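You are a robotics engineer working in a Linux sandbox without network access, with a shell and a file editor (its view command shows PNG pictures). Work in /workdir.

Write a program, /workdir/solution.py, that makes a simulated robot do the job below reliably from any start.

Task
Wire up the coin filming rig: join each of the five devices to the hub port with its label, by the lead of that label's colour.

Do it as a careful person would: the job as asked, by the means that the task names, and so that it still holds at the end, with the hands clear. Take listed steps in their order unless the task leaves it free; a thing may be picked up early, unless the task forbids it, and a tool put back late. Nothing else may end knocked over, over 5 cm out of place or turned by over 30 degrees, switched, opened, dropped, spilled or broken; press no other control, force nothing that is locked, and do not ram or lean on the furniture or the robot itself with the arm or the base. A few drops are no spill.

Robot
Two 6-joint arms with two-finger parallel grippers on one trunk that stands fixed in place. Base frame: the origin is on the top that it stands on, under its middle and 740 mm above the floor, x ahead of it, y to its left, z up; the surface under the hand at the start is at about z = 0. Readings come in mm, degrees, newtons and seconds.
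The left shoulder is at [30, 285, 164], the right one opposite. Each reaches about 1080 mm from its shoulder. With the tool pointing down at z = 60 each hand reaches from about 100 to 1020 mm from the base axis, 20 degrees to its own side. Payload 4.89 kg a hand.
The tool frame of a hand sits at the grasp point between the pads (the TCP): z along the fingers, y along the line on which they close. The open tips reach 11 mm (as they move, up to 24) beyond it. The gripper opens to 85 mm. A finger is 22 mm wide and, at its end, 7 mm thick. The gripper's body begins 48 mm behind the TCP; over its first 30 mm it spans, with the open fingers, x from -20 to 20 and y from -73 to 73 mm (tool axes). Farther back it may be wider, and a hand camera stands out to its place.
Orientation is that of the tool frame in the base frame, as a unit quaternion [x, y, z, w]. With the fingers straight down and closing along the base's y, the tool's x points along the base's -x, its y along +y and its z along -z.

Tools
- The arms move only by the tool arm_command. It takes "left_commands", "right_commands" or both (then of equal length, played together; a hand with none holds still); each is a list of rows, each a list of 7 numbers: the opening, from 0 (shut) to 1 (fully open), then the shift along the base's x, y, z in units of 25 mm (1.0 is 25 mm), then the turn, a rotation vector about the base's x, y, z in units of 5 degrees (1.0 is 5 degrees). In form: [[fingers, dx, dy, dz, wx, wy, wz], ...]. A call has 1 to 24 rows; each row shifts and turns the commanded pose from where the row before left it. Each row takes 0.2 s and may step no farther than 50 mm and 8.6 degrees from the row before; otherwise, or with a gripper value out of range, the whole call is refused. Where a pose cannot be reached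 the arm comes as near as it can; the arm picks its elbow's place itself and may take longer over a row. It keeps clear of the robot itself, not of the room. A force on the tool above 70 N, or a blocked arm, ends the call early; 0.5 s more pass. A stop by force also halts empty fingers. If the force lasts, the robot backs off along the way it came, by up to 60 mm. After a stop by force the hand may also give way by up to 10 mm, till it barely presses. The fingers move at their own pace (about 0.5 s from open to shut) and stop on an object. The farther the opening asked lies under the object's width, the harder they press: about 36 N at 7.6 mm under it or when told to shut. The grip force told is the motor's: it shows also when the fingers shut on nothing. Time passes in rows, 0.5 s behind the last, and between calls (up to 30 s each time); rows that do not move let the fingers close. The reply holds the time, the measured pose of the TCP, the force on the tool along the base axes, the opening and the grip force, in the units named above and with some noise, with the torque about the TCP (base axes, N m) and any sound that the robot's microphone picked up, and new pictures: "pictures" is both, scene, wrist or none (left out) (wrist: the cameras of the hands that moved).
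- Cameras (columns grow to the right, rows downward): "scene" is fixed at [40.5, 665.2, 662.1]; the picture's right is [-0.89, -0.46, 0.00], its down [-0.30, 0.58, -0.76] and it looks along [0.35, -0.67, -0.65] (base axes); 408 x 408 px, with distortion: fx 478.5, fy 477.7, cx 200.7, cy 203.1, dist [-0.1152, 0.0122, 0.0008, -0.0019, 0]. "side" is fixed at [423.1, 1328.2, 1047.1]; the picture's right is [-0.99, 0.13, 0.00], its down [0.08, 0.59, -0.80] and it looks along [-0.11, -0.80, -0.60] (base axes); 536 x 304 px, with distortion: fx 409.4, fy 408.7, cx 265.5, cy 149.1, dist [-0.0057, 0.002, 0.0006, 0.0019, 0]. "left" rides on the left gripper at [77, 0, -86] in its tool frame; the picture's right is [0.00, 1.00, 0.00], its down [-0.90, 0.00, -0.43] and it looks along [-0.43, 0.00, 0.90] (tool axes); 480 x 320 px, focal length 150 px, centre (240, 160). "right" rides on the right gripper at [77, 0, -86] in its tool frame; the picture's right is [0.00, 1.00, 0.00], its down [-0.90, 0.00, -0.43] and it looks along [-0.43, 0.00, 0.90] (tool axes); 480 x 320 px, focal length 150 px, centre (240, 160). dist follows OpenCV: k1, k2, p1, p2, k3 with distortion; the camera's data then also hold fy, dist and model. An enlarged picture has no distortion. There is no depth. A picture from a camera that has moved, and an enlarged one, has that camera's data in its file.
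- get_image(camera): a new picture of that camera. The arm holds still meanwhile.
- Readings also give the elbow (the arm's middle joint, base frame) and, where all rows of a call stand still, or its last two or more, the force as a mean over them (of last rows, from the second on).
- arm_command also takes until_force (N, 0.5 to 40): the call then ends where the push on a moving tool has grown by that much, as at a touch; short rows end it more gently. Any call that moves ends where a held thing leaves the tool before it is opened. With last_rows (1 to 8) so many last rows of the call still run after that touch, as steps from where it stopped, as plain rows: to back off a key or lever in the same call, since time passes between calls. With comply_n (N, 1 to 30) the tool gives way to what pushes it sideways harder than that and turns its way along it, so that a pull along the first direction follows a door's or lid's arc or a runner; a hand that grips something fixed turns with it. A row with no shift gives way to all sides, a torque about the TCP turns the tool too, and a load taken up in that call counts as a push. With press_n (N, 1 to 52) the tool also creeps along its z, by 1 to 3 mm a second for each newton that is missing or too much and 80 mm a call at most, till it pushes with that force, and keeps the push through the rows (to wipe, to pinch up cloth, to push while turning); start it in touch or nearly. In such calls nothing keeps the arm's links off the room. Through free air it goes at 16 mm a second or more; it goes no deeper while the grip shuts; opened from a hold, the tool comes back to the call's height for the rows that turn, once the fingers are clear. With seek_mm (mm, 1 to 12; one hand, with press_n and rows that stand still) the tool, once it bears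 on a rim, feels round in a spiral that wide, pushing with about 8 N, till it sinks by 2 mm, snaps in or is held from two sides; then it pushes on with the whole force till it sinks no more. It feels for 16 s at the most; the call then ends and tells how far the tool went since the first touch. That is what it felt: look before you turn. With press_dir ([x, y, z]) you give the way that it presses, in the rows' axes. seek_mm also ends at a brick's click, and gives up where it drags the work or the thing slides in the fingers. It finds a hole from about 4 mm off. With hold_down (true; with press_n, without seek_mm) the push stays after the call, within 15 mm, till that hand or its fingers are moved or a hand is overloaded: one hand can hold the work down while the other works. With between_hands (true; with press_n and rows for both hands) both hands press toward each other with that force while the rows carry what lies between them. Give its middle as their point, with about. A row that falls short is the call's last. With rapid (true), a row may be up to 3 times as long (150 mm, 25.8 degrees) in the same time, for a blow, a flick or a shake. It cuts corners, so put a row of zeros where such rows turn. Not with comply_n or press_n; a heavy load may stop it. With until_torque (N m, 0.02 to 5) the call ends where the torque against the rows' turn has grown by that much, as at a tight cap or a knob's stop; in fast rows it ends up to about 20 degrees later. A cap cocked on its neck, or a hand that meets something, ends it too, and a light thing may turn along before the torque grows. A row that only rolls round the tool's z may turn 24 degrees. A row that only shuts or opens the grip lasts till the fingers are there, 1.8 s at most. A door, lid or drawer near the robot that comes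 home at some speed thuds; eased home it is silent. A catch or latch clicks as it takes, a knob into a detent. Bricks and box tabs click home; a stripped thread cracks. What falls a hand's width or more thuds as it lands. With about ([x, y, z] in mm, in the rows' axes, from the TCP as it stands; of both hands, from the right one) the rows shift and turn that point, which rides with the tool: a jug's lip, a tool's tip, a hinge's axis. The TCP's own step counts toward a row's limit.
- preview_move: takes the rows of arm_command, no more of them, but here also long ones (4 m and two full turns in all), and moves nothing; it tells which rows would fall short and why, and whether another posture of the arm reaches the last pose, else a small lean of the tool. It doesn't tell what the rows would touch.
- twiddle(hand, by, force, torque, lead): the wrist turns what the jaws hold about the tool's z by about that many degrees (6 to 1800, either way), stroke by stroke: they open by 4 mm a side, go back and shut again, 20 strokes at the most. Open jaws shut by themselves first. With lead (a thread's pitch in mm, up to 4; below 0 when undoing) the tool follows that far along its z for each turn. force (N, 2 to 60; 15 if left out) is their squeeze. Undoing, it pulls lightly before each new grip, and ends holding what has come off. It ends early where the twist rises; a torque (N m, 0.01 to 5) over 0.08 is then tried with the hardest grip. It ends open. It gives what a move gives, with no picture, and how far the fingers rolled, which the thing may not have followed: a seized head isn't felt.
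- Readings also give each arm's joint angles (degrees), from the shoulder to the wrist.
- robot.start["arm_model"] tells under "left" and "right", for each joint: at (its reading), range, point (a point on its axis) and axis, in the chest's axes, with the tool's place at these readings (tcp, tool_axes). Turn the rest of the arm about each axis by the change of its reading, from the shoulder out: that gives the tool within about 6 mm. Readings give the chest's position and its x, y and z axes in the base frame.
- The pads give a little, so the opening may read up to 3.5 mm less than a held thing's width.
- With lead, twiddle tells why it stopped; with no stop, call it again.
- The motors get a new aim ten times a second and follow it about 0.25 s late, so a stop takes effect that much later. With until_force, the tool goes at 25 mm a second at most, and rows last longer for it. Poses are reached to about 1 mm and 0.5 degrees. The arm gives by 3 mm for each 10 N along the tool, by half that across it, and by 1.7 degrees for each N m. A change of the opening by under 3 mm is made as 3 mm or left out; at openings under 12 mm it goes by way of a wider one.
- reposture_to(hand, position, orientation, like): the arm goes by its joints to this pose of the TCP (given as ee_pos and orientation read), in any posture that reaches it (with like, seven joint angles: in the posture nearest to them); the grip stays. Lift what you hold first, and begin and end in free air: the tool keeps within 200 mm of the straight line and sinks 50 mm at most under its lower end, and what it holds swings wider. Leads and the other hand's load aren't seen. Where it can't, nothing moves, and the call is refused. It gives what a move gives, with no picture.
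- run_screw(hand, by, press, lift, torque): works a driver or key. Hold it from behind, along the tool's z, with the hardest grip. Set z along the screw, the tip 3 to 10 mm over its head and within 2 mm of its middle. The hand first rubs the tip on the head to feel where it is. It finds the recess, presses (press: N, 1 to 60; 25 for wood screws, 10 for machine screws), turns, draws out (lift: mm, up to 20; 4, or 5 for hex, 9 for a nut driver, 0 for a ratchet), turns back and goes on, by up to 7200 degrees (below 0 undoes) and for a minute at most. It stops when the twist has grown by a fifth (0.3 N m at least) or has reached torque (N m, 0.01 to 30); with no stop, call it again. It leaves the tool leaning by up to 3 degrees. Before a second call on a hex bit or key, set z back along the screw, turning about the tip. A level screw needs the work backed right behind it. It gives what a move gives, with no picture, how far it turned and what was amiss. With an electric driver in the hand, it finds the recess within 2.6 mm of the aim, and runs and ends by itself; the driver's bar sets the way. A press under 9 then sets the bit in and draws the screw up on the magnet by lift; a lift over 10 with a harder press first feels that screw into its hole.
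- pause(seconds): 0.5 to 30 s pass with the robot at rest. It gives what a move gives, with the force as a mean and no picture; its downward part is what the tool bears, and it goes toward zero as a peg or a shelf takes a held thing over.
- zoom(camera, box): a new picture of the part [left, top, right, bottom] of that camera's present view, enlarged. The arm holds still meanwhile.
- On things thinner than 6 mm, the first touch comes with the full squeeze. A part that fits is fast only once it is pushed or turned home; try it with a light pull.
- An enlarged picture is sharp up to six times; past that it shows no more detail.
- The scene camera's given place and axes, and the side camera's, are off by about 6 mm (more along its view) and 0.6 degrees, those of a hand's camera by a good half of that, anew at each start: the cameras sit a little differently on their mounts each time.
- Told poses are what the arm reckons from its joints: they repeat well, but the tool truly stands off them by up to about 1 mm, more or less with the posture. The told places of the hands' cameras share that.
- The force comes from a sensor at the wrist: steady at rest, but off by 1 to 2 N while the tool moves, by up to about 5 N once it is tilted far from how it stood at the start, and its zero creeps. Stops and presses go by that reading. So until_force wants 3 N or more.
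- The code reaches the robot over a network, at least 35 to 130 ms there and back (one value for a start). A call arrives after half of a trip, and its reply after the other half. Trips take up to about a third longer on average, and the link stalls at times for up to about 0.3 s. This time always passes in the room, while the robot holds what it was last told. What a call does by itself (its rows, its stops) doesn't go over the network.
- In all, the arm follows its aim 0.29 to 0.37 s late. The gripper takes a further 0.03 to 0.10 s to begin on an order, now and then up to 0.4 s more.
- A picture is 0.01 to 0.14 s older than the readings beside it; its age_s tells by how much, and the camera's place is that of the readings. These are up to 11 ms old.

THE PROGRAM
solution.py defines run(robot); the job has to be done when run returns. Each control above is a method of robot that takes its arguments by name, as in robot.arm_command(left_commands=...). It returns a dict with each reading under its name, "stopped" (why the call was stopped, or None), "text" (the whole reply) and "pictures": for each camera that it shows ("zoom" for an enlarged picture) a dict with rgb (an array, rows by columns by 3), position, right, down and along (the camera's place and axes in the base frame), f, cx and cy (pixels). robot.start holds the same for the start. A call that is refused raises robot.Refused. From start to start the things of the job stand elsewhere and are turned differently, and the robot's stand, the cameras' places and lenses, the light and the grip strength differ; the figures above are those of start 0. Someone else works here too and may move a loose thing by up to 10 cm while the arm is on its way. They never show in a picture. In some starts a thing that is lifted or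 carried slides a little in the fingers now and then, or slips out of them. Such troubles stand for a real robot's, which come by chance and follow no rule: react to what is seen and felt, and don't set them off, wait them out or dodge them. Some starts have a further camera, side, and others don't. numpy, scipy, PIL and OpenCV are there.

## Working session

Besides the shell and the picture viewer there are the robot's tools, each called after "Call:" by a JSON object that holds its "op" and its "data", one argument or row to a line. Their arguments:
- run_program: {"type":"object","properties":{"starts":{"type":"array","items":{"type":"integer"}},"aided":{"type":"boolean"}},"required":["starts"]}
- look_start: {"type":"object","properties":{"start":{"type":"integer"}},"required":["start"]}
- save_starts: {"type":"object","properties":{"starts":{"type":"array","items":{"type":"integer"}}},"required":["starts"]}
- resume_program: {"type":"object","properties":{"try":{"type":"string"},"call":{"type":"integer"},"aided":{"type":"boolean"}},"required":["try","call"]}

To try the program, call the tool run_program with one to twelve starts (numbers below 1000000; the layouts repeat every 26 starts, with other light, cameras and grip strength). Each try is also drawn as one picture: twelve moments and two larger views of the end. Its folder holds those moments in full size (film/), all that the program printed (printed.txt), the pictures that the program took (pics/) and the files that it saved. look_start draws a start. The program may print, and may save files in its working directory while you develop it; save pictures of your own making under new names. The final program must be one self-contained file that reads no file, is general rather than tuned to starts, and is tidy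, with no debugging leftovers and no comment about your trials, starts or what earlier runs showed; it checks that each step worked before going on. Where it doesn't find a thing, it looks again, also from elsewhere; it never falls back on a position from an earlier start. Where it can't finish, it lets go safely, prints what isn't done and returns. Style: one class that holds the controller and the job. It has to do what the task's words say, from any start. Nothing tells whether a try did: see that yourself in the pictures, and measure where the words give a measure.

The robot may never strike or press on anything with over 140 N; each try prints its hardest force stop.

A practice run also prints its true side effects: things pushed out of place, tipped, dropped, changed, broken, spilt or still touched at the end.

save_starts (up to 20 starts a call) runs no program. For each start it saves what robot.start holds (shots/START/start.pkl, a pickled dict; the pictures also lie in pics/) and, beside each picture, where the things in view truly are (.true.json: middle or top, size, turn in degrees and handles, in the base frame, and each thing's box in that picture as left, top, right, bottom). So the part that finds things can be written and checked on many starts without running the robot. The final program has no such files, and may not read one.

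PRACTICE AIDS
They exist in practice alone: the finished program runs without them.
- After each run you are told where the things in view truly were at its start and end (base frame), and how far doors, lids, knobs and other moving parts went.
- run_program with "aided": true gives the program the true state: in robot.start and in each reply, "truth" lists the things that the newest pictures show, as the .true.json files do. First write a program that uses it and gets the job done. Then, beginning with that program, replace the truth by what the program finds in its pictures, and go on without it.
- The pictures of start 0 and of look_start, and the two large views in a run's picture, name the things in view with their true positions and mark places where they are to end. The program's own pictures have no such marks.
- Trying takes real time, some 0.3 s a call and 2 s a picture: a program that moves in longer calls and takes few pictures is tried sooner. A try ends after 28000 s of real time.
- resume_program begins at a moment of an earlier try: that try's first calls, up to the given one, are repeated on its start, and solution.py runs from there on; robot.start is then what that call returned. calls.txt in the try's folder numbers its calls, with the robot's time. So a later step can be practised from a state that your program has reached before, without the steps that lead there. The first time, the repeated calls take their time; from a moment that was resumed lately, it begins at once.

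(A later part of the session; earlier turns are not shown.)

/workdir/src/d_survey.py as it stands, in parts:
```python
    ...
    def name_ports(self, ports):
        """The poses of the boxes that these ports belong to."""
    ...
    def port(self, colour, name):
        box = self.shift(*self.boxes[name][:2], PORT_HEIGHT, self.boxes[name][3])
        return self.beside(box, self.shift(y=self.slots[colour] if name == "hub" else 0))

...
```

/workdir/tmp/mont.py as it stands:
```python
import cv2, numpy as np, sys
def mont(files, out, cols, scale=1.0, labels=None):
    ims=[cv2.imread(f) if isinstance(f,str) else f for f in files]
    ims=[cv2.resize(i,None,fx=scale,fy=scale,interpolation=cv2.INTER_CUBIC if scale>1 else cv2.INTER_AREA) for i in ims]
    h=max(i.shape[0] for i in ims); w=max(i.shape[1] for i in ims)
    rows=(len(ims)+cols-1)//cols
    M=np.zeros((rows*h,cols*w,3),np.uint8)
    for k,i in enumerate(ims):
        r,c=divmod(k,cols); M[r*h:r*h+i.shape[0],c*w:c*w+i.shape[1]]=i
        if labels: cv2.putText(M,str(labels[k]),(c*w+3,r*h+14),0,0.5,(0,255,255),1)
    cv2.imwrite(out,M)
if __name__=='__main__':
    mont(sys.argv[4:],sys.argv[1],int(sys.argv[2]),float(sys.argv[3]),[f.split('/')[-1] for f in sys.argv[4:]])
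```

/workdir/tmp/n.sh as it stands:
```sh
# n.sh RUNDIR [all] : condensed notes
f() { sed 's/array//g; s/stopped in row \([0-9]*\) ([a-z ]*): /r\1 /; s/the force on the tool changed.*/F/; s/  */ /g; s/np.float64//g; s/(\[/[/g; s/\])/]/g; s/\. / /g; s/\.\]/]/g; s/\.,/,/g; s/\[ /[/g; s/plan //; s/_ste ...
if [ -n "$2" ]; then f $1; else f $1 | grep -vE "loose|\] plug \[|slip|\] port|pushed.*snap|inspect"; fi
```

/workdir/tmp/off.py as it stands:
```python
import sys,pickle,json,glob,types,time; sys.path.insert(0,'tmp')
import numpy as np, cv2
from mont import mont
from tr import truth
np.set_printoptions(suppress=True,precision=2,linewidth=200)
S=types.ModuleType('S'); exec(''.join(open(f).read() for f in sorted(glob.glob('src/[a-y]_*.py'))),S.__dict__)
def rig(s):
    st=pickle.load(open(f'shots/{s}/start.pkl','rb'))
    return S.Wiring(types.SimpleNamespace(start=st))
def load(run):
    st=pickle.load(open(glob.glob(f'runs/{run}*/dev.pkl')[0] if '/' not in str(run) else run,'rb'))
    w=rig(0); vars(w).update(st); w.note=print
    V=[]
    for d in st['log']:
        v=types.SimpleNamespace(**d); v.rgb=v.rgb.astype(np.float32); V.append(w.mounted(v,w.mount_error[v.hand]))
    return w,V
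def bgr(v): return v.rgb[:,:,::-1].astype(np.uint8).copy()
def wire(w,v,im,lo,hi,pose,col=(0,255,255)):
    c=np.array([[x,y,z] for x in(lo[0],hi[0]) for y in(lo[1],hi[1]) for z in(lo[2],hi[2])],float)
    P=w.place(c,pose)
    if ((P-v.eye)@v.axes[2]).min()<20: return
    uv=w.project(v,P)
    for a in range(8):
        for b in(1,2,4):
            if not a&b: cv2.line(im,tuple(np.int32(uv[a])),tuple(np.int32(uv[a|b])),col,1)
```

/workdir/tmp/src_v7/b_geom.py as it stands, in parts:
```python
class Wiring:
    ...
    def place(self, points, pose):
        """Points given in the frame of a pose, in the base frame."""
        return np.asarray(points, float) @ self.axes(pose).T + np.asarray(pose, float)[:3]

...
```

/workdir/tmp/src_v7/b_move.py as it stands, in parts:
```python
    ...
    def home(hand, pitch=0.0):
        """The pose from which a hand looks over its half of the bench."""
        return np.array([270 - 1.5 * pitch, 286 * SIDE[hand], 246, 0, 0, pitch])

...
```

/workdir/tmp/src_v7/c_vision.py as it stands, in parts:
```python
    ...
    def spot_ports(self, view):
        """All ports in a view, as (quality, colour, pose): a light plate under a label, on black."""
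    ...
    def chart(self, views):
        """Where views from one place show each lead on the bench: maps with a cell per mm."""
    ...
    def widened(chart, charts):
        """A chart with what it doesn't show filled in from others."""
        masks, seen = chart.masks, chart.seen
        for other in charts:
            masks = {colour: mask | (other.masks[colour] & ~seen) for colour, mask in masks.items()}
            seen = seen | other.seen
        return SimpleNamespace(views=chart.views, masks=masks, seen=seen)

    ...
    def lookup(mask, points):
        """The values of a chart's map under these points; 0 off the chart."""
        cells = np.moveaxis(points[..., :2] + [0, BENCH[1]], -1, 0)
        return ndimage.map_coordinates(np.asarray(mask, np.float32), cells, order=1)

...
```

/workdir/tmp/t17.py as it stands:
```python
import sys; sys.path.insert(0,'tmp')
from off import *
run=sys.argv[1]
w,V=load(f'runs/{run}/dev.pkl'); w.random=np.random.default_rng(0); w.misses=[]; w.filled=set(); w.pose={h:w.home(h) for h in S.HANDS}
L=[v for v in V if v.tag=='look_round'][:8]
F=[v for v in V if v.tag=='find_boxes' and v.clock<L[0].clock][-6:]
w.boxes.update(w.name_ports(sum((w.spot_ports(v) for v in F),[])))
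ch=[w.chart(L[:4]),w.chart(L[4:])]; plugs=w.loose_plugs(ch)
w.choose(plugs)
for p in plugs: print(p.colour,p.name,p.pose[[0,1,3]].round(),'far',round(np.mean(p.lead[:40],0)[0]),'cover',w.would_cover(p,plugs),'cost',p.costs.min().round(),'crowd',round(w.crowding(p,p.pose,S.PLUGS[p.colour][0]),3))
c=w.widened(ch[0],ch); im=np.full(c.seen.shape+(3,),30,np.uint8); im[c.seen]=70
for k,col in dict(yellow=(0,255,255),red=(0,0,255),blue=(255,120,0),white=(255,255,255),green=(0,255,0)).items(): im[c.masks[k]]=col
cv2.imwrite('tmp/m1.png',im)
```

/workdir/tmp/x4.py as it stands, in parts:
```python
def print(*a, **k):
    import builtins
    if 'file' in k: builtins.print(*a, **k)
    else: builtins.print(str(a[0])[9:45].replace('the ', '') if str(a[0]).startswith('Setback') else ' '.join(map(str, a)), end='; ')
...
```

```bash
cd /workdir && cp tmp/src_v7/d_survey.py src/d_survey.py && diff -r src tmp/src_v7; python3 tmp/t17.py 030_start1 | head -5; cat > tmp/t18.py <<'EOF'
import sys; sys.path.insert(0,'tmp')
from off import *
for run in sys.argv[1:]:
    w,V=load(f'{run}/dev.pkl'); w.random=np.random.default_rng(0); w.misses=[]; w.filled=set(); w.pose={h:w.home(h) for h in S.HANDS}
    L=[v for v in V if v.tag=='look_round'][:8]
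    F=[v for v in V if v.tag=='find_boxes' and v.clock<L[0].clock][-6:]
    w.boxes.update(w.name_ports(sum((w.spot_ports(v) for v in F),[])))
    ch=[w.chart(L[:4]),w.chart(L[4:])]; c=w.widened(ch[0],ch)
    foot = np.mgrid[-8:0, -50:51, 0:1].reshape(3, -1).T
    print(run,[(k,n,o,int(s)) for k in S.COLOURS for n in (k,'hub') for o in S.COLOURS if o!=k for s in [w.lookup(c.masks[o],w.place(foot,w.port(k,n))).sum()] if s>15],flush=True)
EOF
python3 tmp/t18.py runs/030_start* runs/040_start* runs/034_start*
```

```text
diff -r src/e_plan.py tmp/src_v7/e_plan.py
200,206d199
<     def would_trap(self, plug):
<         """Whether another loose lead lies against a box where this plug's lead is to go in."""
<         foot = np.mgrid[-8:0, -50:51, 0:1].reshape(3, -1).T
<         return any(self.lookup(plug.chart.masks[colour], self.place(foot, self.port(plug.colour, name))).sum() > 70
<                    for name in self.free_ports(plug.colour)
<                    for colour in filter(self.free_ports, COLOURS) if colour != plug.colour)
< 
217c210
<                     + 1400 * self.would_trap(plug) + 100 * self.misses_near(plug.colour, plug.pose, np.inf))
---
>                     + 100 * self.misses_near(plug.colour, plug.pose, np.inf))
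plan plug_step white hub [281. -79. -93.] 2.2186705112457275 0.07205047 (20, 'right', array([  0.,   0., -20.]), array([270., 286.]), array([281., -79., -93.]), array([337.,  23.,  -1.]))
red hub [224. 304.  97.] far 238 cover 0 cost 5.0 crowd 0.0
green hub [ 179. -209. -120.] far 239 cover 2 cost 4.0 crowd 0.023
yellow yellow [247. 416. 118.] far 276 cover 1 cost inf crowd 0.002
yellow hub [288. 438. 118.] far 331 cover 0 cost inf crowd 0.001
runs/030_start1 [('red', 'red', 'yellow', 171), ('blue', 'blue', 'yellow', 48)]
runs/030_start14 []
runs/030_start16 [('red', 'red', 'white', 19)]
runs/030_start19 [('red', 'red', 'white', 31)]
runs/030_start20 []
runs/030_start21 [('red', 'red', 'white', 59)]
runs/030_start22 []
runs/030_start23 [('yellow', 'hub', 'red', 95), ('blue', 'blue', 'red', 68), ('blue', 'blue', 'white', 16), ('blue', 'hub', 'red', 71)]
runs/030_start24 []
runs/030_start25 []
runs/030_start4 [('red', 'hub', 'white', 88), ('blue', 'hub', 'white', 154)]
runs/030_start9 [('yellow', 'yellow', 'white', 44), ('red', 'red', 'white', 55), ('blue', 'blue', 'white', 24)]
runs/040_start272 [('yellow', 'hub', 'red', 271), ('blue', 'blue', 'red', 24)]
runs/040_start273 []
runs/040_start274 []
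runs/040_start275 []
runs/040_start276 [('red', 'red', 'white', 22)]
runs/040_start277 []
runs/040_start279 [('red', 'red', 'white', 20)]
runs/040_start286 [('red', 'red', 'white', 19)]
runs/040_start288 [('yellow', 'hub', 'red', 231), ('blue', 'hub', 'red', 236), ('white', 'hub', 'red', 57)]
runs/040_start290 [('red', 'hub', 'white', 111), ('blue', 'hub', 'white', 183)]
runs/040_start292 []
runs/040_start296 [('yellow', 'hub', 'red', 239), ('red', 'red', 'white', 25), ('blue', 'blue', 'red', 536)]
runs/034_start104 []
runs/034_start106 [('yellow', 'hub', 'red', 241), ('blue', 'hub', 'red', 244), ('white', 'hub', 'red', 60)]
runs/034_start109 []
runs/034_start110 []
runs/034_start111 [('yellow', 'hub', 'red', 262), ('blue', 'hub', 'red', 228)]
runs/034_start114 [('yellow', 'hub', 'red', 223), ('red', 'red', 'white', 42), ('blue', 'blue', 'red', 480), ('blue', 'blue', 'white', 20)]
runs/034_start115 [('red', 'red', 'white', 61)]
runs/034_start119 []
runs/034_start120 [('red', 'red', 'white', 23)]
runs/034_start121 []
runs/034_start124 []
runs/034_start127 [('yellow', 'hub', 'red', 99), ('blue', 'blue', 'red', 67), ('blue', 'hub', 'red', 72)]
```

```bash
cd /workdir && sed -i 's/name))).sum() > 70/name))).sum() > 100/' src/e_plan.py && sh mk.sh x4
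```

```text
(no output)
```

Call:
{"op": "run_program", "data": {
  "starts": [27,53,79,105,324,325,326,327,328,329,330,331]
}}

```text
start 27: the program ran to its end; ended at 1047 s after 692 calls; force stops 0; side effects: none; picture: runs/044_start27/film.png
truly, at the start (base frame, mm): yellow lead middle [313.0, 328.0, 10.0]; yellow plug middle [246.0, 415.0, 6.0], turned 28.0 degrees; yellow plug middle [287.0, 437.0, 6.0], turned 28.0 degrees; red lead middle [213.0, 174.0, 6.0]; red plug middle [175.0, 297.0, 6.0], turned 2.0 degrees; red plug middle [223.0, 305.0, 6.0], turned 7.0 degrees; blue lead middle [200.0, 174.0, 3.0]; blue plug middle [115.0, 79.0, 6.0], turned 150.0 degrees; blue plug middle [154.0, 55.0, 6.0], turned 151.0 degrees; white lead middle [266.0, 51.0, 4.0]; white plug middle [242.0, -71.0, 7.0], turned 177.0 degrees; white plug middle [282.0, -77.0, 6.0], turned 176.0 degrees; green lead middle [222.0, -89.0, 3.0]; green plug middle [138.0, -188.0, 6.0], turned 151.0 degrees; green plug middle [178.0, -212.0, 6.0], turned 150.0 degrees; brown tray middle [410.0, 670.0, 15.0], turned -90.0 degrees
truly, at the end (base frame, mm): yellow lead middle [312.0, 262.0, 20.0]; yellow plug middle [353.0, 136.0, 26.0], turned -90.0 degrees; yellow plug middle [347.0, 431.0, 26.0], turned -123.0 degrees; red lead middle [287.0, 174.0, 17.0]; red plug middle [355.0, 319.0, 26.0], turned 91.0 degrees; red plug middle [355.0, 98.0, 26.0], turned 89.0 degrees; blue lead middle [265.0, 143.0, 14.0]; blue plug middle [352.0, 60.0, 26.0], turned -90.0 degrees; blue plug middle [352.0, 219.0, 26.0], turned -89.0 degrees; white lead middle [266.0, 2.0, 12.0]; white plug middle [352.0, -134.0, 26.0], turned -92.0 degrees; white plug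 middle [352.0, 22.0, 26.0], turned -91.0 degrees; green lead middle [249.0, -150.0, 12.0]; green plug middle [353.0, -278.0, 26.0], turned -89.0 degrees; green plug middle [354.0, -16.0, 26.0], turned -89.0 degrees; video camera middle [415.0, -276.0, 110.0], turned -88.0 degrees
left arm was stopped on its way ; yellow lead lies out of reach.; red plug does not go into mi; red plug does not go into mi; real 3381;

start 53: the program ran to its end; ended at 737 s after 467 calls; force stops 0; side effects: none; picture: runs/044_start53/film.png
truly, at the start (base frame, mm): yellow lead middle [312.0, 328.0, 10.0]; yellow plug middle [246.0, 416.0, 6.0], turned 28.0 degrees; yellow plug middle [286.0, 437.0, 6.0], turned 28.0 degrees; red lead middle [213.0, 174.0, 6.0]; red plug middle [175.0, 297.0, 6.0], turned 2.0 degrees; red plug middle [223.0, 305.0, 6.0], turned 7.0 degrees; blue lead middle [200.0, 175.0, 3.0]; blue plug middle [115.0, 79.0, 6.0], turned 150.0 degrees; blue plug middle [154.0, 55.0, 6.0], turned 152.0 degrees; white lead middle [266.0, 51.0, 4.0]; white plug middle [242.0, -71.0, 7.0], turned 177.0 degrees; white plug middle [282.0, -77.0, 6.0], turned 176.0 degrees; green lead middle [222.0, -89.0, 3.0]; green plug middle [138.0, -188.0, 6.0], turned 151.0 degrees; green plug middle [178.0, -212.0, 6.0], turned 150.0 degrees; preview monitor middle [398.0, -134.0, 91.0], turned -90.0 degrees
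truly, at the end (base frame, mm): yellow lead middle [328.0, 270.0, 22.0]; yellow plug middle [348.0, 434.0, 26.0], turned -80.0 degrees; yellow plug middle [353.0, 136.0, 26.0], turned -90.0 degrees; red lead middle [284.0, 175.0, 16.0]; red plug middle [355.0, 320.0, 26.0], turned 91.0 degrees; red plug middle [355.0, 98.0, 26.0], turned 90.0 degrees; blue lead middle [252.0, 129.0, 15.0]; blue plug middle [352.0, 60.0, 26.0], turned -90.0 degrees; blue plug middle [352.0, 219.0, 26.0], turned -89.0 degrees; white lead middle [266.0, 2.0, 11.0]; white plug middle [352.0, -134.0, 26.0], turned -91.0 degrees; white plug middle [352.0, 22.0, 26.0], turned -92.0 degrees; green lead middle [248.0, -149.0, 12.0]; green plug middle [353.0, -276.0, 26.0], turned -89.0 degrees; green plug middle [354.0, -16.0, 26.0], turned -90.0 degrees; video camera middle [414.0, -275.0, 110.0], turned -89.0 degrees
something lies beside red lead.; real 1987;

start 79: the program ran to its end; ended at 778 s after 534 calls; force stops 0; side effects: none; picture: runs/044_start79/film.png
truly, at the start (base frame, mm): yellow lead middle [313.0, 328.0, 10.0]; yellow plug middle [246.0, 415.0, 6.0], turned 28.0 degrees; yellow plug middle [287.0, 437.0, 6.0], turned 28.0 degrees; red lead middle [213.0, 174.0, 6.0]; red plug middle [175.0, 297.0, 6.0], turned 2.0 degrees; red plug middle [223.0, 305.0, 6.0], turned 7.0 degrees; blue lead middle [200.0, 174.0, 3.0]; blue plug middle [115.0, 79.0, 6.0], turned 150.0 degrees; blue plug middle [154.0, 55.0, 6.0], turned 151.0 degrees; white lead middle [266.0, 51.0, 4.0]; white plug middle [242.0, -71.0, 7.0], turned 177.0 degrees; white plug middle [282.0, -77.0, 6.0], turned 176.0 degrees; green lead middle [222.0, -89.0, 3.0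]; green plug middle [138.0, -188.0, 6.0], turned 151.0 degrees; green plug middle [178.0, -212.0, 6.0], turned 150.0 degrees; microphone middle [415.0, 320.0, 96.0], turned -90.0 degrees
truly, at the end (base frame, mm): yellow lead middle [299.0, 282.0, 21.0]; yellow plug middle [348.0, 434.0, 26.0], turned -80.0 degrees; yellow plug middle [352.0, 136.0, 26.0], turned -89.0 degrees; red lead middle [284.0, 175.0, 16.0]; red plug middle [355.0, 320.0, 26.0], turned 91.0 degrees; red plug middle [353.0, 98.0, 26.0], turned 90.0 degrees; blue lead middle [250.0, 129.0, 15.0]; blue plug middle [352.0, 59.0, 26.0], turned -89.0 degrees; blue plug middle [352.0, 219.0, 26.0], turned -88.0 degrees; white lead middle [267.0, 2.0, 11.0]; white plug middle [351.0, -135.0, 26.0], turned -92.0 degrees; white plug middle [352.0, 22.0, 26.0], turned -91.0 degrees; green lead middle [248.0, -151.0, 11.0]; green plug middle [352.0, -279.0, 26.0], turned -88.0 degrees; green plug middle [354.0, -17.0, 26.0], turned -89.0 degrees; video camera middle [414.0, -276.0, 110.0], turned -88.0 degrees
something lies beside yellow lea; real 2126;

start 105: the program ran to its end; ended at 674 s after 429 calls; force stops 0; side effects: none; picture: runs/044_start105/film.png
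truly, at the start (base frame, mm): yellow lead middle [313.0, 328.0, 10.0]; yellow plug middle [246.0, 415.0, 6.0], turned 28.0 degrees; yellow plug middle [287.0, 437.0, 6.0], turned 28.0 degrees; red lead middle [213.0, 174.0, 6.0]; red plug middle [175.0, 297.0, 6.0], turned 2.0 degrees; red plug middle [223.0, 305.0, 6.0], turned 7.0 degrees; blue lead middle [200.0, 174.0, 3.0]; blue plug middle [115.0, 79.0, 6.0], turned 150.0 degrees; blue plug middle [154.0, 55.0, 6.0], turned 151.0 degrees; white lead middle [266.0, 51.0, 4.0]; white plug middle [242.0, -71.0, 7.0], turned 177.0 degrees; white plug middle [282.0, -77.0, 6.0], turned 176.0 degrees; green lead middle [222.0, -89.0, 3.0]; green plug middle [138.0, -188.0, 6.0], turned 151.0 degrees; green plug middle [178.0, -212.0, 6.0], turned 150.0 degrees; brown tray middle [410.0, 670.0, 15.0], turned -90.0 degrees
truly, at the end (base frame, mm): yellow lead middle [330.0, 267.0, 23.0]; yellow plug middle [349.0, 436.0, 26.0], turned -80.0 degrees; yellow plug middle [353.0, 136.0, 26.0], turned -90.0 degrees; red lead middle [284.0, 174.0, 16.0]; red plug middle [355.0, 320.0, 26.0], turned 91.0 degrees; red plug middle [355.0, 98.0, 26.0], turned 90.0 degrees; blue lead middle [251.0, 129.0, 15.0]; blue plug middle [352.0, 60.0, 26.0], turned -90.0 degrees; blue plug middle [352.0, 219.0, 26.0], turned -89.0 degrees; white lead middle [268.0, 2.0, 11.0]; white plug middle [352.0, -136.0, 26.0], turned -91.0 degrees; white plug middle [352.0, 22.0, 26.0], turned -90.0 degrees; green lead middle [249.0, -150.0, 12.0]; green plug middle [353.0, -278.0, 26.0], turned -89.0 degrees; green plug middle [354.0, -16.0, 26.0], turned -90.0 degrees; video camera middle [415.0, -277.0, 110.0], turned -89.0 degrees
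real 1838;

start 324: the program ran to its end; ended at 1011 s after 727 calls; force stops 0; side effects: none; picture: runs/044_start324/film.png
truly, at the start (base frame, mm): yellow lead middle [104.0, 75.0, 4.0]; yellow plug middle [108.0, 203.0, 6.0], turned -12.0 degrees; yellow plug middle [161.0, 190.0, 6.0], turned -8.0 degrees; red lead middle [378.0, 108.0, 3.0]; red plug middle [319.0, 213.0, 6.0], turned 36.0 degrees; red plug middle [357.0, 240.0, 6.0], turned 36.0 degrees; blue lead middle [132.0, 60.0, 4.0]; blue plug middle [150.0, -76.0, 6.0], turned -159.0 degrees; blue plug middle [194.0, -42.0, 6.0], turned -172.0 degrees; white lead middle [360.0, -184.0, 3.0]; white plug middle [298.0, -295.0, 6.0], turned 159.0 degrees; white plug middle [341.0, -311.0, 6.0], turned 160.0 degrees; green lead middle [331.0, -377.0, 3.0]; green plug middle [299.0, -502.0, 6.0], turned 176.0 degrees; green plug middle [345.0, -506.0, 6.0], turned 176.0 degrees; video camera middle [459.0, -369.0, 110.0], turned -90.0 degrees
truly, at the end (base frame, mm): yellow lead middle [336.0, 163.0, 33.0]; yellow plug middle [403.0, 35.0, 26.0], turned 8.0 degrees; yellow plug middle [401.0, 320.0, 26.0], turned -89.0 degrees; red lead middle [358.0, 93.0, 16.0]; red plug middle [404.0, 220.0, 26.0], turned 90.0 degrees; red plug middle [404.0, -2.0, 26.0], turned -90.0 degrees; blue lead middle [341.0, 25.0, 22.0]; blue plug middle [402.0, -40.0, 26.0], turned -90.0 degrees; blue plug middle [402.0, 120.0, 26.0], turned -90.0 degrees; white lead middle [341.0, -121.0, 14.0]; white plug middle [402.0, -235.0, 26.0], turned 90.0 degrees; white plug middle [402.0, -78.0, 26.0], turned -90.0 degrees; green lead middle [294.0, -244.0, 12.0]; green plug middle [405.0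, -370.0, 26.0], turned -90.0 degrees; green plug middle [404.0, -117.0, 26.0], turned -89.0 degrees; video camera middle [466.0, -370.0, 110.0], turned -90.0 degrees
something lies beside blue lead.; right arm was stopped on its way; right arm was stopped on its way; yellow plug is not as it was see; left arm was stopped on its way ; fingers have not closed on y; real 2937;

start 325: the program ran to its end; ended at 687 s after 458 calls; force stops 0; side effects: none; picture: runs/044_start325/film.png
truly, at the start (base frame, mm): yellow lead middle [125.0, 177.0, 3.0]; yellow plug middle [113.0, 305.0, 6.0], turned -5.0 degrees; yellow plug middle [159.0, 300.0, 6.0], turned -5.0 degrees; red lead middle [343.0, 138.0, 3.0]; red plug middle [291.0, 258.0, 6.0], turned 13.0 degrees; red plug middle [336.0, 268.0, 6.0], turned 13.0 degrees; blue lead middle [214.0, -25.0, 3.0]; blue plug middle [198.0, -152.0, 6.0], turned -177.0 degrees; blue plug middle [244.0, -149.0, 6.0], turned -177.0 degrees; white lead middle [342.0, -47.0, 3.0]; white plug middle [312.0, -164.0, 6.0], turned 163.0 degrees; white plug middle [356.0, -177.0, 6.0], turned 163.0 degrees; green lead middle [287.0, -258.0, 3.0]; green plug middle [263.0, -374.0, 6.0], turned 160.0 degrees; green plug middle [306.0, -389.0, 6.0], turned 160.0 degrees; video camera middle [452.0, -373.0, 110.0], turned -92.0 degrees
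truly, at the end (base frame, mm): yellow lead middle [302.0, 165.0, 12.0]; yellow plug middle [398.0, 326.0, 25.0], turned -83.0 degrees; yellow plug middle [403.0, 36.0, 26.0], turned -90.0 degrees; red lead middle [352.0, 85.0, 14.0]; red plug middle [403.0, 219.0, 26.0], turned 91.0 degrees; red plug middle [405.0, -2.0, 26.0], turned -90.0 degrees; blue lead middle [313.0, 56.0, 13.0]; blue plug middle [402.0, -40.0, 26.0], turned -91.0 degrees; blue plug middle [403.0, 120.0, 26.0], turned -90.0 degrees; white lead middle [298.0, -144.0, 11.0]; white plug middle [402.0, -79.0, 26.0], turned -89.0 degrees; white plug middle [401.0, -236.0, 26.0], turned -91.0 degrees; green lead middle [304.0, -251.0, 12.0]; green plug middle [404.0, -374.0, 26.0], turned -92.0 degrees; green plug middle [404.0, -116.0, 26.0], turned -90.0 degrees; ring light middle [461.0, 334.0, 126.0], turned -83.0 degrees
blue plug has slid in finger; real 1873;

start 326: the program ran to its end; ended at 587 s after 384 calls; force stops 0; side effects: none; picture: runs/044_start326/film.png
truly, at the start (base frame, mm): yellow lead middle [111.0, 103.0, 3.0]; yellow plug middle [116.0, 230.0, 6.0], turned -13.0 degrees; yellow plug middle [161.0, 220.0, 6.0], turned -13.0 degrees; red lead middle [323.0, -14.0, 3.0]; red plug middle [290.0, 116.0, 6.0], turned 1.0 degrees; red plug middle [340.0, 111.0, 6.0], turned 8.0 degrees; blue lead middle [274.0, 16.0, 5.0]; blue plug middle [179.0, -74.0, 6.0], turned 145.0 degrees; blue plug middle [220.0, -96.0, 6.0], turned 141.0 degrees; white lead middle [322.0, -57.0, 5.0]; white plug middle [292.0, -183.0, 6.0], turned 180.0 degrees; white plug middle [340.0, -182.0, 7.0], turned 176.0 degrees; green lead middle [300.0, -291.0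, 3.0]; green plug middle [245.0, -409.0, 6.0], turned 165.0 degrees; green plug middle [289.0, -420.0, 6.0], turned 165.0 degrees; video camera middle [465.0, -370.0, 110.0], turned -90.0 degrees
truly, at the end (base frame, mm): yellow lead middle [301.0, 176.0, 13.0]; yellow plug middle [400.0, 323.0, 26.0], turned -85.0 degrees; yellow plug middle [403.0, 36.0, 26.0], turned -90.0 degrees; red lead middle [336.0, 79.0, 12.0]; red plug middle [405.0, 219.0, 26.0], turned -89.0 degrees; red plug middle [405.0, -2.0, 26.0], turned -91.0 degrees; blue lead middle [320.0, 40.0, 17.0]; blue plug middle [402.0, -40.0, 26.0], turned -90.0 degrees; blue plug middle [402.0, 119.0, 26.0], turned -89.0 degrees; white lead middle [345.0, -80.0, 18.0]; white plug middle [402.0, -230.0, 26.0], turned -91.0 degrees; white plug middle [402.0, -78.0, 26.0], turned -91.0 degrees; green lead middle [295.0, -243.0, 12.0]; green plug middle [404.0, -370.0, 26.0], turned -90.0 degrees; green plug middle [404.0, -116.0, 26.0], turned -90.0 degrees; ring light middle [464.0, 327.0, 126.0], turned -87.0 degrees
real 1628;

start 327: the program ran to its end; ended at 627 s after 456 calls; force stops 0; side effects: none; picture: runs/044_start327/film.png
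truly, at the start (base frame, mm): yellow lead middle [222.0, 213.0, 4.0]; yellow plug middle [134.0, 304.0, 6.0], turned 34.0 degrees; yellow plug middle [172.0, 330.0, 6.0], turned 34.0 degrees; red lead middle [266.0, 93.0, 3.0]; red plug middle [309.0, 215.0, 6.0], turned -31.0 degrees; red plug middle [349.0, 195.0, 6.0], turned -29.0 degrees; blue lead middle [164.0, 65.0, 3.0]; blue plug middle [150.0, -62.0, 6.0], turned -176.0 degrees; blue plug middle [196.0, -59.0, 6.0], turned -176.0 degrees; white lead middle [278.0, -150.0, 4.0]; white plug middle [269.0, -278.0, 6.0], turned -173.0 degrees; white plug middle [315.0, -271.0, 6.0], turned -173.0 degrees; green lead middle [265.0, -239.0, 3.0]; green plug middle [280.0, -370.0, 6.0], turned -160.0 degrees; green plug middle [323.0, -352.0, 6.0], turned -164.0 degrees; preview monitor middle [460.0, -183.0, 91.0], turned -95.0 degrees
truly, at the end (base frame, mm): yellow lead middle [305.0, 227.0, 15.0]; yellow plug middle [402.0, 369.0, 26.0], turned -89.0 degrees; yellow plug middle [403.0, 86.0, 26.0], turned -91.0 degrees; red lead middle [315.0, 146.0, 10.0]; red plug middle [405.0, 269.0, 26.0], turned -89.0 degrees; red plug middle [405.0, 48.0, 26.0], turned -90.0 degrees; blue lead middle [303.0, 97.0, 33.0]; blue plug middle [402.0, 10.0, 26.0], turned -90.0 degrees; blue plug middle [402.0, 170.0, 26.0], turned -90.0 degrees; white lead middle [285.0, -84.0, 9.0]; white plug middle [398.0, -177.0, 26.0], turned -95.0 degrees; white plug middle [402.0, -28.0, 26.0], turned -90.0 degrees; green lead middle [296.0, -198.0, 12.0]; green plug middle [403.0, -328.0, 26.0], turned -88.0 degrees; green plug middle [405.0, -66.0, 26.0], turned -90.0 degrees; video camera middle [464.0, -325.0, 110.0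], turned -88.0 degrees
fingers have not closed on b; real 1673;

start 328: the program ran to its end; ended at 876 s after 625 calls; force stops 0; side effects: none; picture: runs/044_start328/film.png
truly, at the start (base frame, mm): yellow lead middle [318.0, 401.0, 3.0]; yellow plug middle [310.0, 529.0, 6.0], turned -7.0 degrees; yellow plug middle [356.0, 523.0, 6.0], turned -7.0 degrees; red lead middle [298.0, 94.0, 5.0]; red plug middle [289.0, 224.0, 6.0], turned -7.0 degrees; red plug middle [335.0, 219.0, 6.0], turned -7.0 degrees; blue lead middle [122.0, 18.0, 3.0]; blue plug middle [177.0, -98.0, 6.0], turned -144.0 degrees; blue plug middle [215.0, -71.0, 6.0], turned -144.0 degrees; white lead middle [270.0, 16.0, 3.0]; white plug middle [285.0, -111.0, 6.0], turned -163.0 degrees; white plug middle [329.0, -97.0, 6.0], turned -163.0 degrees; green lead middle [240.0, -159.0, 3.0]; green plug middle [222.0, -249.0, 6.0], turned 147.0 degrees; green plug middle [260.0, -274.0, 6.0], turned 147.0 degrees; microphone middle [465.0, 320.0, 96.0], turned -90.0 degrees
truly, at the end (base frame, mm): yellow lead middle [304.0, 287.0, 13.0]; yellow plug middle [402.0, 430.0, 26.0], turned -87.0 degrees; yellow plug middle [402.0, 137.0, 26.0], turned -93.0 degrees; red lead middle [325.0, 205.0, 18.0]; red plug middle [405.0, 320.0, 26.0], turned -90.0 degrees; red plug middle [405.0, 98.0, 26.0], turned -90.0 degrees; blue lead middle [312.0, 119.0, 23.0]; blue plug middle [402.0, 60.0, 26.0], turned -90.0 degrees; blue plug middle [402.0, 221.0, 26.0], turned -90.0 degrees; white lead middle [307.0, -3.0, 11.0]; white plug middle [402.0, -134.0, 26.0], turned -91.0 degrees; white plug middle [402.0, 22.0, 26.0], turned -90.0 degrees; green lead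 middle [313.0, -164.0, 11.0]; green plug middle [405.0, -270.0, 26.0], turned -90.0 degrees; green plug middle [404.0, -16.0, 26.0], turned -90.0 degrees; video camera middle [466.0, -270.0, 110.0], turned -90.0 degrees
left arm was stopped on its way ; left arm was stopped on its way ; left arm was stopped on its way ; real 2578;

start 329: the program ran to its end; ended at 772 s after 528 calls; force stops 0; side effects: none; picture: runs/044_start329/film.png
truly, at the start (base frame, mm): yellow lead middle [306.0, 187.0, 3.0]; yellow plug middle [260.0, 307.0, 6.0], turned 10.0 degrees; yellow plug middle [305.0, 315.0, 6.0], turned 10.0 degrees; red lead middle [240.0, 1.0, 3.0]; red plug middle [228.0, 121.0, 6.0], turned 11.0 degrees; red plug middle [273.0, 130.0, 6.0], turned 11.0 degrees; blue lead middle [248.0, 53.0, 5.0]; blue plug middle [265.0, -39.0, 6.0], turned 160.0 degrees; blue plug middle [310.0, -53.0, 6.0], turned 160.0 degrees; white lead middle [281.0, -154.0, 3.0]; white plug middle [259.0, -280.0, 6.0], turned -179.0 degrees; white plug middle [305.0, -279.0, 6.0], turned -179.0 degrees; green lead middle [231.0, -366.0, 3.0]; video microscope middle [415.0, 120.0, 105.0], turned -90.0 degrees; microphone middle [415.0, 220.0, 96.0], turned -90.0 degrees; ring light middle [409.0, 325.0, 126.0], turned -88.0 degrees
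truly, at the end (base frame, mm): yellow lead middle [304.0, 178.0, 15.0]; yellow plug middle [353.0, 36.0, 26.0], turned -90.0 degrees; yellow plug middle [352.0, 326.0, 26.0], turned 93.0 degrees; red lead middle [278.0, 95.0, 13.0]; red plug middle [355.0, 220.0, 26.0], turned -89.0 degrees; red plug middle [355.0, -2.0, 26.0], turned -90.0 degrees; blue lead middle [239.0, 14.0, 13.0]; blue plug middle [352.0, -40.0, 26.0], turned -90.0 degrees; blue plug middle [352.0, 120.0, 26.0], turned -90.0 degrees; white lead middle [265.0, -133.0, 14.0]; white plug middle [353.0, -230.0, 26.0], turned -90.0 degrees; white plug middle [352.0, -78.0, 26.0], turned -89.0 degrees; green lead middle [242.0, -242.0, 13.0]; green plug middle [347.0, -378.0, 26.0], turned -106.0 degrees; green plug middle [355.0, -116.0, 26.0], turned -90.0 degrees; ring light middle [416.0, 326.0, 126.0], turned -90.0 degrees
real 1941;

start 330: the program ran to its end; ended at 769 s after 598 calls; force stops 0; side effects: none; picture: runs/044_start330/film.png
truly, at the start (base frame, mm): yellow lead middle [257.0, 283.0, 4.0]; yellow plug middle [288.0, 406.0, 6.0], turned -24.0 degrees; yellow plug middle [330.0, 387.0, 6.0], turned -24.0 degrees; red lead middle [260.0, 130.0, 4.0]; red plug middle [271.0, 257.0, 6.0], turned -15.0 degrees; red plug middle [316.0, 249.0, 6.0], turned -14.0 degrees; blue lead middle [195.0, 31.0, 3.0]; blue plug middle [165.0, -98.0, 6.0], turned 176.0 degrees; blue plug middle [212.0, -92.0, 6.0], turned 174.0 degrees; white lead middle [297.0, -72.0, 3.0]; white plug middle [327.0, -196.0, 6.0], turned -156.0 degrees; white plug middle [369.0, -177.0, 6.0], turned -156.0 degrees; green lead middle [196.0, -203.0, 3.0]; green plug middle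 [134.0, -321.0, 6.0], turned 174.0 degrees; green plug middle [180.0, -325.0, 6.0], turned 174.0 degrees; microphone middle [465.0, 220.0, 96.0], turned -90.0 degrees
truly, at the end (base frame, mm): yellow lead middle [323.0, 178.0, 22.0]; yellow plug middle [403.0, 320.0, 26.0], turned -90.0 degrees; yellow plug middle [403.0, 37.0, 26.0], turned 88.0 degrees; red lead middle [297.0, 104.0, 13.0]; red plug middle [405.0, 220.0, 26.0], turned -89.0 degrees; red plug middle [404.0, -2.0, 26.0], turned -90.0 degrees; blue lead middle [282.0, 43.0, 11.0]; blue plug middle [402.0, -40.0, 26.0], turned -90.0 degrees; blue plug middle [402.0, 120.0, 26.0], turned -90.0 degrees; white lead middle [282.0, -151.0, 10.0]; white plug middle [403.0, -230.0, 26.0], turned -90.0 degrees; white plug middle [402.0, -78.0, 26.0], turned -90.0 degrees; green lead middle [298.0, -243.0, 15.0]; green plug middle [400.0, -380.0, 25.0], turned -96.0 degrees; green plug middle [404.0, -116.0, 26.0], turned -89.0 degrees; ring light middle [466.0, 320.0, 126.0], turned -90.0 degrees
red plug does not go into mi; something lies beside blue lead.; real 2377;

start 331: the program ran to its end; ended at 580 s after 354 calls; force stops 0; side effects: none; picture: runs/044_start331/film.png
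truly, at the start (base frame, mm): yellow lead middle [311.0, 375.0, 3.0]; yellow plug middle [330.0, 501.0, 6.0], turned -19.0 degrees; yellow plug middle [374.0, 486.0, 6.0], turned -19.0 degrees; red lead middle [350.0, 77.0, 3.0]; red plug middle [294.0, 190.0, 6.0], turned 22.0 degrees; red plug middle [336.0, 208.0, 6.0], turned 22.0 degrees; blue lead middle [182.0, 221.0, 3.0]; blue plug middle [179.0, 93.0, 6.0], turned -171.0 degrees; blue plug middle [225.0, 100.0, 6.0], turned -171.0 degrees; white lead middle [284.0, -49.0, 3.0]; white plug middle [271.0, -176.0, 6.0], turned -176.0 degrees; white plug middle [317.0, -173.0, 6.0], turned -176.0 degrees; green lead middle [166.0, -223.0, 3.0]; green plug middle [198.0, -349.0, 6.0], turned -156.0 degrees; green plug middle [240.0, -330.0, 6.0], turned -156.0 degrees; preview monitor middle [465.0, -130.0, 91.0], turned -90.0 degrees
truly, at the end (base frame, mm): yellow lead middle [339.0, 278.0, 18.0]; yellow plug middle [403.0, 420.0, 26.0], turned -90.0 degrees; yellow plug middle [403.0, 136.0, 26.0], turned -91.0 degrees; red lead middle [290.0, 211.0, 10.0]; red plug middle [405.0, 320.0, 26.0], turned -90.0 degrees; red plug middle [405.0, 98.0, 26.0], turned -90.0 degrees; blue lead middle [282.0, 142.0, 12.0]; blue plug middle [402.0, 60.0, 26.0], turned -90.0 degrees; blue plug middle [402.0, 220.0, 26.0], turned -90.0 degrees; white lead middle [282.0, -53.0, 11.0]; white plug middle [402.0, -130.0, 26.0], turned -90.0 degrees; white plug middle [402.0, 22.0, 26.0], turned -90.0 degrees; green lead middle [293.0, -140.0, 13.0]; green plug middle [401.0, -272.0, 26.0], turned -97.0 degrees; green plug middle [404.0, -16.0, 26.0], turned -90.0 degrees; video camera middle [462.0, -279.0, 110.0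], turned -95.0 degrees
real 1436;
```

```bash
cd /workdir; sh tmp/n.sh 044_start79 all | tail -32; echo; sh tmp/n.sh 044_start329 all | tail -12; sh tmp/n.sh 044_start27 all | grep "inspect yellow yellow" | tail -1; python3 - <<'EOF'
import sys; sys.path.insert(0,'tmp')
from off import *
ims=[];labs=[]
for run,name in (('044_start79','hub'),('044_start329','green'),('044_start27','yellow'),('044_start324','hub')):
    w,V=load(f'runs/{run}/dev.pkl')
    vs=[v for v in V if v.tag=='inspect'][-6:]
    v=vs[list(w.boxes).index(name)]; ims.append(bgr(v)); labs.append(run+name); print(run,w.boxes[name])
mont(ims,'tmp/m1.png',2,1.3,labs)
EOF
```

```text
[651] inspect red hub 0.84 1.0 0.81 1.08 0.63
[651] inspect yellow hub 0.84 0.0 -0.0 0.0 0.0
[651] inspect red red 0.92 1.0 -0.38 0.19 0.81
[651] inspect white white 0.84 1.0 0.2 -2.23 1.0
[651] inspect yellow yellow 1.0 0.0 -0.0 0.0 0.0
[651] inspect blue blue 0.88 1.0 -0.13 2.8 0.98
[651] inspect green green 0.91 1.0 -0.05 -0.5 1.0
[656] plug yellow hub [219 354 140] 2.4 0.0 (12 left [0 0 -25] [270 -286] [219 354 140] [340 138 0])
[666] loose [219.3 352.93 6.06 140.24 0.79 0.1 ] 1.0
[666] plug [219.26 352.94 6 140.11 0 -0.04] 0.99
[672] held 12.0 [2.33 -0 -1.45 0 -0 25.08]
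[690] port [367.14 135.87 26 1.46] [-0.43 -2.66 1.22] 1.0
[690] slip [-0.12 0.15] [0.02 0.32]
[700] pushed [1.8 0.62 0.04 -0.32 -0.13 0.26] snap [5.0 0.1 -3.8]
[707] plug yellow yellow [229 243 148] 2.4 0.0 (12 right [0 0 -2] [560 300] [229 243 148] [316 425 11])
[724] loose [226.17 239.9 7.22 147.91 6.05 -1 ] 0.96
[724] plug [226.17 239.9 7.22 147.91 0 -1 ] 0.96
[730] held 12.0 [2.53 -0 4.25 -0 -0 2.27]
[743] port [342.89 428.9 26 10.51] [-0.86 -0.75 -0.36] 0.97
[743] slip [-0.1 0.28] [0.12 0.15]
[755] pushed [21.6 3.69 0.59 -0.07 0.26 1.33] snap [2.3 1.4 -1.1]
[772] inspect green hub 0.83 1.0 -0.04 -0.11 1.0
[772] inspect white hub 0.83 1.0 0.25 -1.87 1.0
[772] inspect blue hub 0.83 1.0 -0.02 0.75 0.97
[772] inspect red hub 0.83 1.0 0.46 1.71 0.65
[772] inspect yellow hub 0.83 1.0 -0.48 0.61 0.67
[772] inspect red red 0.92 1.0 -0.47 0.15 0.86
[772] inspect white white 0.84 1.0 0.2 -2.14 1.0
[772] inspect yellow yellow 0.91 1.0 -0.37 0.58 0.77
[772] inspect blue blue 0.88 1.0 -0.11 2.69 1.0
[772] inspect green green 0.91 1.0 -0.09 -0.52 1.0
[778] filled 10

[756] pushed [0.16 -0.08 -0.11 -0.17 0.16 0.94] snap [-0.6 -0.6 0.3]
[766] inspect green hub 0.85 1.0 -0.42 -0.3 1.0
[766] inspect white hub 0.85 1.0 0.05 0.98 0.97
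[766] inspect blue hub 0.85 1.0 -0.07 0.09 1.0
[766] inspect red hub 0.85 1.0 -0.26 -0.75 0.61
[766] inspect yellow hub 0.85 1.0 -0.32 -0.59 0.63
[766] inspect yellow yellow 0.92 1.0 -0.7 1.31 0.95
[766] inspect blue blue 0.88 1.0 -0.4 0.06 1.0
[766] inspect red red 0.91 1.0 -0.49 1.65 0.98
[766] inspect green green 0.89 1.0 -0.03 -2.12 0.98
[766] inspect white white 0.88 1.0 -0.01 -1.14 0.99
[772] filled 10
[1042] inspect yellow yellow 0.86 1.0 -0.2 -0.59 0.82
044_start79 [367.58  61.85  26.     0.48   0.     0.  ]
044_start329 [ 359.25 -381.88   26.    -13.74    0.      0.  ]
044_start27 [360.45 432.94  26.    10.02   0.     0.  ]
044_start324 [415.64 -40.17  26.    -0.04   0.     0.  ]
```

View /workdir/tmp/m1.png

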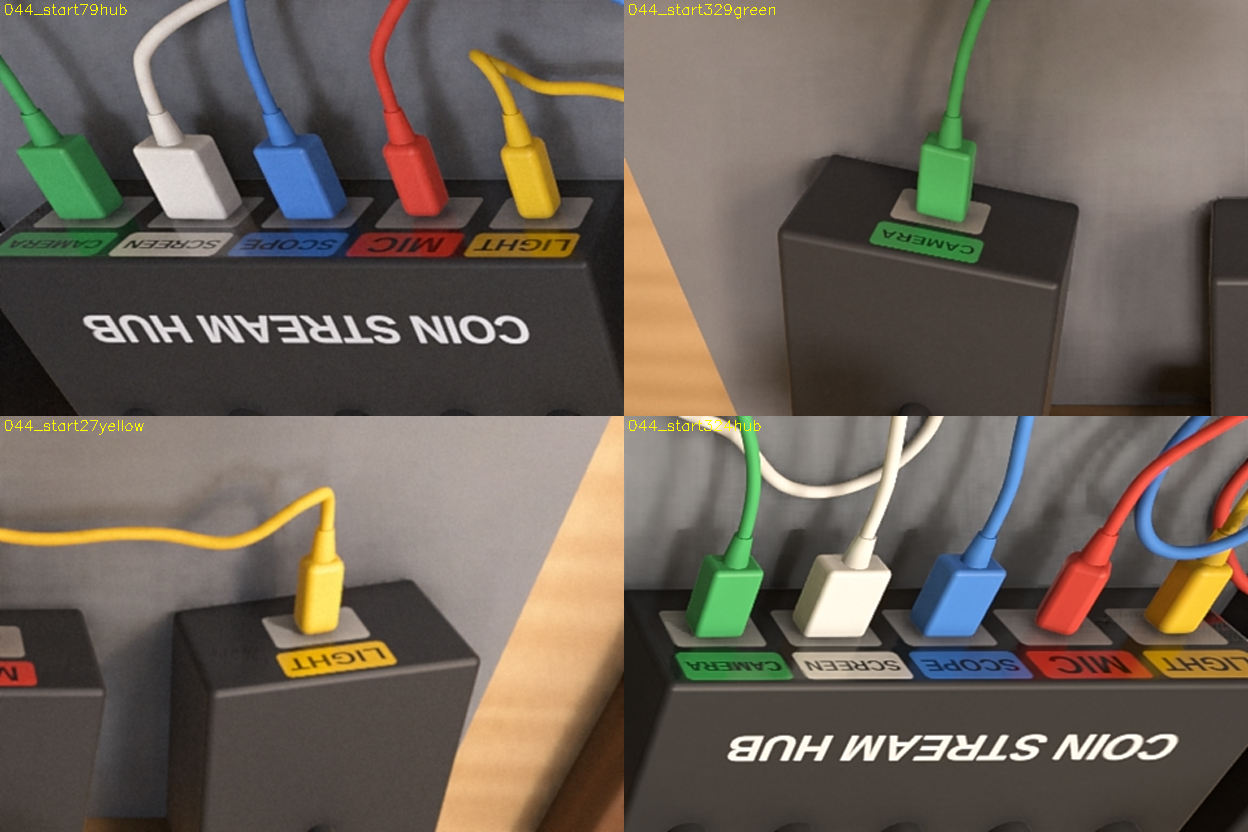

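```bash
cd /workdir && sh tmp/n.sh 044_start79 all | grep -A8 -E "plug red hub" | cut -c1-120; sh tmp/n.sh 044_start79 all | grep -E "inspect red hub"; python3 - <<'EOF'
import glob,numpy as np,collections
D=collections.defaultdict(list)
for f in glob.glob('runs/0[34]*/notes.txt'):
    L=[l.split() for l in open(f) if ' inspect ' in l][-10:]
    for l in L:
        q,sh,d,sk,o=map(float,l[4:9])
        if q>0.6 and sh>0.35: D[l[2],l[3]=='hub'].append((d,f[5:-10]))
for k,v in sorted(D.items()):
    a=np.array([x[0] for x in v]); print(k,len(a),np.percentile(a,[0,5,50,95]).round(2),sorted(v)[-3:])
EOF
```

```text
[567] plug red hub [254 248 51] 2.4 0.06 (12 right [0 0 -20] [270 286] [254 248 51] [335 100 0])
[579] loose [250.22 245.75 7.16 51.03 -0.75 0.29] 0.95
[579] plug [250.61 246.34 6.44 50.73 -0 -0.22] 0.96
[585] held 12.0 [3.35 -0 -0.5 0 0 19.98]
[600] port [364.83 97.94 26 0.41] [-2.66 -2.3 0.19] 1.0
[600] slip [-0.2 0.04] [0.36 0.19]
[610] pushed [5.06 -0.3 -0.01 -0.2 -0.15 0.53] snap [7.8 0.8 0.9]
[620] shift yellow hub [258 336 121] 2.15 0.07 (5 left [0 0 -20] [270 -286] [276 300 109] [252 255 124])
[632] blocked 0.18
[375] inspect red hub 0.87 0.0 3.08 0.08 0.02
[431] inspect red hub 0.87 0.0 -0.0 0.0 0.0
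[470] inspect red hub 0.88 0.0 -0.0 0.0 0.0
[499] inspect red hub 0.86 0.0 -0.0 0.0 0.0
[651] inspect red hub 0.84 1.0 0.81 1.08 0.63
[772] inspect red hub 0.83 1.0 0.46 1.71 0.65Traceback (most recent call last):
  File "<stdin>", line 6, in <module>
ValueError: not enough values to unpack (expected 5, got 4)
```

```bash
cd /workdir && python3 - <<'EOF'
import glob,numpy as np,collections
D=collections.defaultdict(list)
for f in glob.glob('runs/0[34]*/notes.txt'):
    L=[l.split() for l in open(f) if ' inspect ' in l][-10:]
    for l in L:
        if len(l)!=9: continue
        q,sh,d,sk,o=map(float,l[4:9])
        if q>0.6 and sh>0.35: D[l[2],l[3]=='hub'].append((d,f[5:-10]))
for k,v in sorted(D.items()):
    a=np.array([x[0] for x in v]); print(k,len(a),np.percentile(a,[0,5,50,95]).round(2),sorted(v)[-3:])
EOF
grep -h "inspect" runs/044*/notes.txt runs/040*/notes.txt | awk '$5>0.6 && $6>0.35 && $7>0.3' | head -40
```

```text
('blue', False) 41 [-0.67 -0.5  -0.36 -0.03] [(-0.03, '044_start27'), (0.23, '040_start277'), (0.26, '035_start120')]
('blue', True) 41 [-0.7  -0.59 -0.4  -0.03] [(-0.03, '040_start290'), (-0.02, '044_start79'), (0.15, '034_start111')]
('green', False) 41 [-0.66 -0.61 -0.31  0.18] [(0.18, '040_start277'), (0.25, '044_start330'), (0.36, '040_start288')]
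('green', True) 41 [-0.61 -0.56 -0.41 -0.04] [(-0.04, '044_start79'), (0.43, '040_start286'), (0.43, '041_start288')]
('red', False) 41 [-0.78 -0.75 -0.61 -0.24] [(-0.24, '040_start273'), (-0.19, '044_start27'), (-0.14, '044_start325')]
('red', True) 41 [-0.9  -0.72 -0.34  0.46] [(0.46, '044_start79'), (0.51, '034_start124'), (0.64, '040_start296')]
('white', False) 41 [-4.13 -0.1   0.03  0.44] [(0.44, '044_start325'), (0.47, '040_start275'), (0.84, '040_start292')]
('white', True) 41 [-0.22 -0.18  0.04  0.38] [(0.38, '044_start53'), (0.39, '034_start104'), (0.4, '034_start111')]
('yellow', False) 41 [-0.82 -0.77 -0.6  -0.33] [(-0.33, '040_start286'), (-0.2, '044_start27'), (0.02, '038_start260')]
('yellow', True) 41 [-0.91 -0.79 -0.47  0.05] [(0.05, '044_start328'), (0.07, '034_start111'), (0.36, '034_start114')]
[373] inspect white white 0.83 1.0 0.59 -1.22 1.0
[430] inspect white white 0.83 1.0 0.52 -1.16 1.0
[494] inspect white white 0.83 1.0 0.5 -1.15 1.0
[526] inspect white white 0.83 1.0 0.6 -1.29 1.0
[562] inspect white white 0.84 1.0 0.55 -1.26 1.0
[858] inspect white white 0.83 1.0 0.43 -2.07 1.0
[966] inspect white white 0.86 1.0 0.4 -2.48 1.0
[1042] inspect white white 0.84 1.0 0.39 -2.6 1.0
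[589] inspect yellow hub 0.86 0.91 0.97 2.49 0.56
[476] inspect white white 0.81 1.0 0.35 -1.31 0.97
[626] inspect white hub 0.86 1.0 0.33 1.1 1.0
[626] inspect white white 0.84 1.0 0.41 -1.51 0.97
[681] inspect white hub 0.86 1.0 0.33 1.12 1.0
[681] inspect white white 0.86 1.0 0.44 -1.02 0.97
[315] inspect white hub 0.9 1.0 0.34 0.76 0.99
[581] inspect white hub 0.86 1.0 0.33 -0.58 1.0
[667] inspect white white 0.7 1.0 0.71 -6.28 1.0
[784] inspect blue blue 0.89 1.0 0.77 8.16 1.0
[268] inspect red hub 0.93 1.0 0.77 -0.56 0.62
[669] inspect green green 0.89 1.0 0.31 -0.06 1.0
[385] inspect white hub 0.89 1.0 0.53 -1.18 1.0
[385] inspect white white 0.84 1.0 0.38 -0.94 1.0
[442] inspect white hub 0.9 1.0 0.57 -1.23 1.0
[442] inspect white white 0.86 1.0 0.45 -1.05 1.0
[669] inspect white hub 0.88 1.0 0.47 -2.14 0.99
[669] inspect white white 0.84 1.0 0.38 -1.24 0.99
[731] inspect white hub 0.86 1.0 0.38 -2.31 1.0
[731] inspect white white 0.84 1.0 0.38 -1.63 1.0
[375] inspect white hub 0.87 1.0 0.33 -0.97 1.0
[431] inspect white hub 0.87 1.0 0.33 -0.96 1.0
[470] inspect white hub 0.88 1.0 0.37 -1.04 1.0
[499] inspect white hub 0.86 1.0 0.33 -0.96 1.0
[651] inspect red hub 0.84 1.0 0.81 1.08 0.63
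[772] inspect red hub 0.83 1.0 0.46 1.71 0.65
[578] inspect white white 0.88 1.0 1.06 0.2 0.96
[557] inspect white hub 0.87 1.0 0.32 -1.21 1.0
[562] inspect white white 0.83 1.0 0.45 -0.96 0.99
[661] inspect white white 0.78 1.0 0.47 -0.93 0.99
[623] inspect white hub 0.85 1.0 1.25 -6.78 1.0
[324] inspect green hub 0.9 1.0 0.44 -1.93 0.89
```

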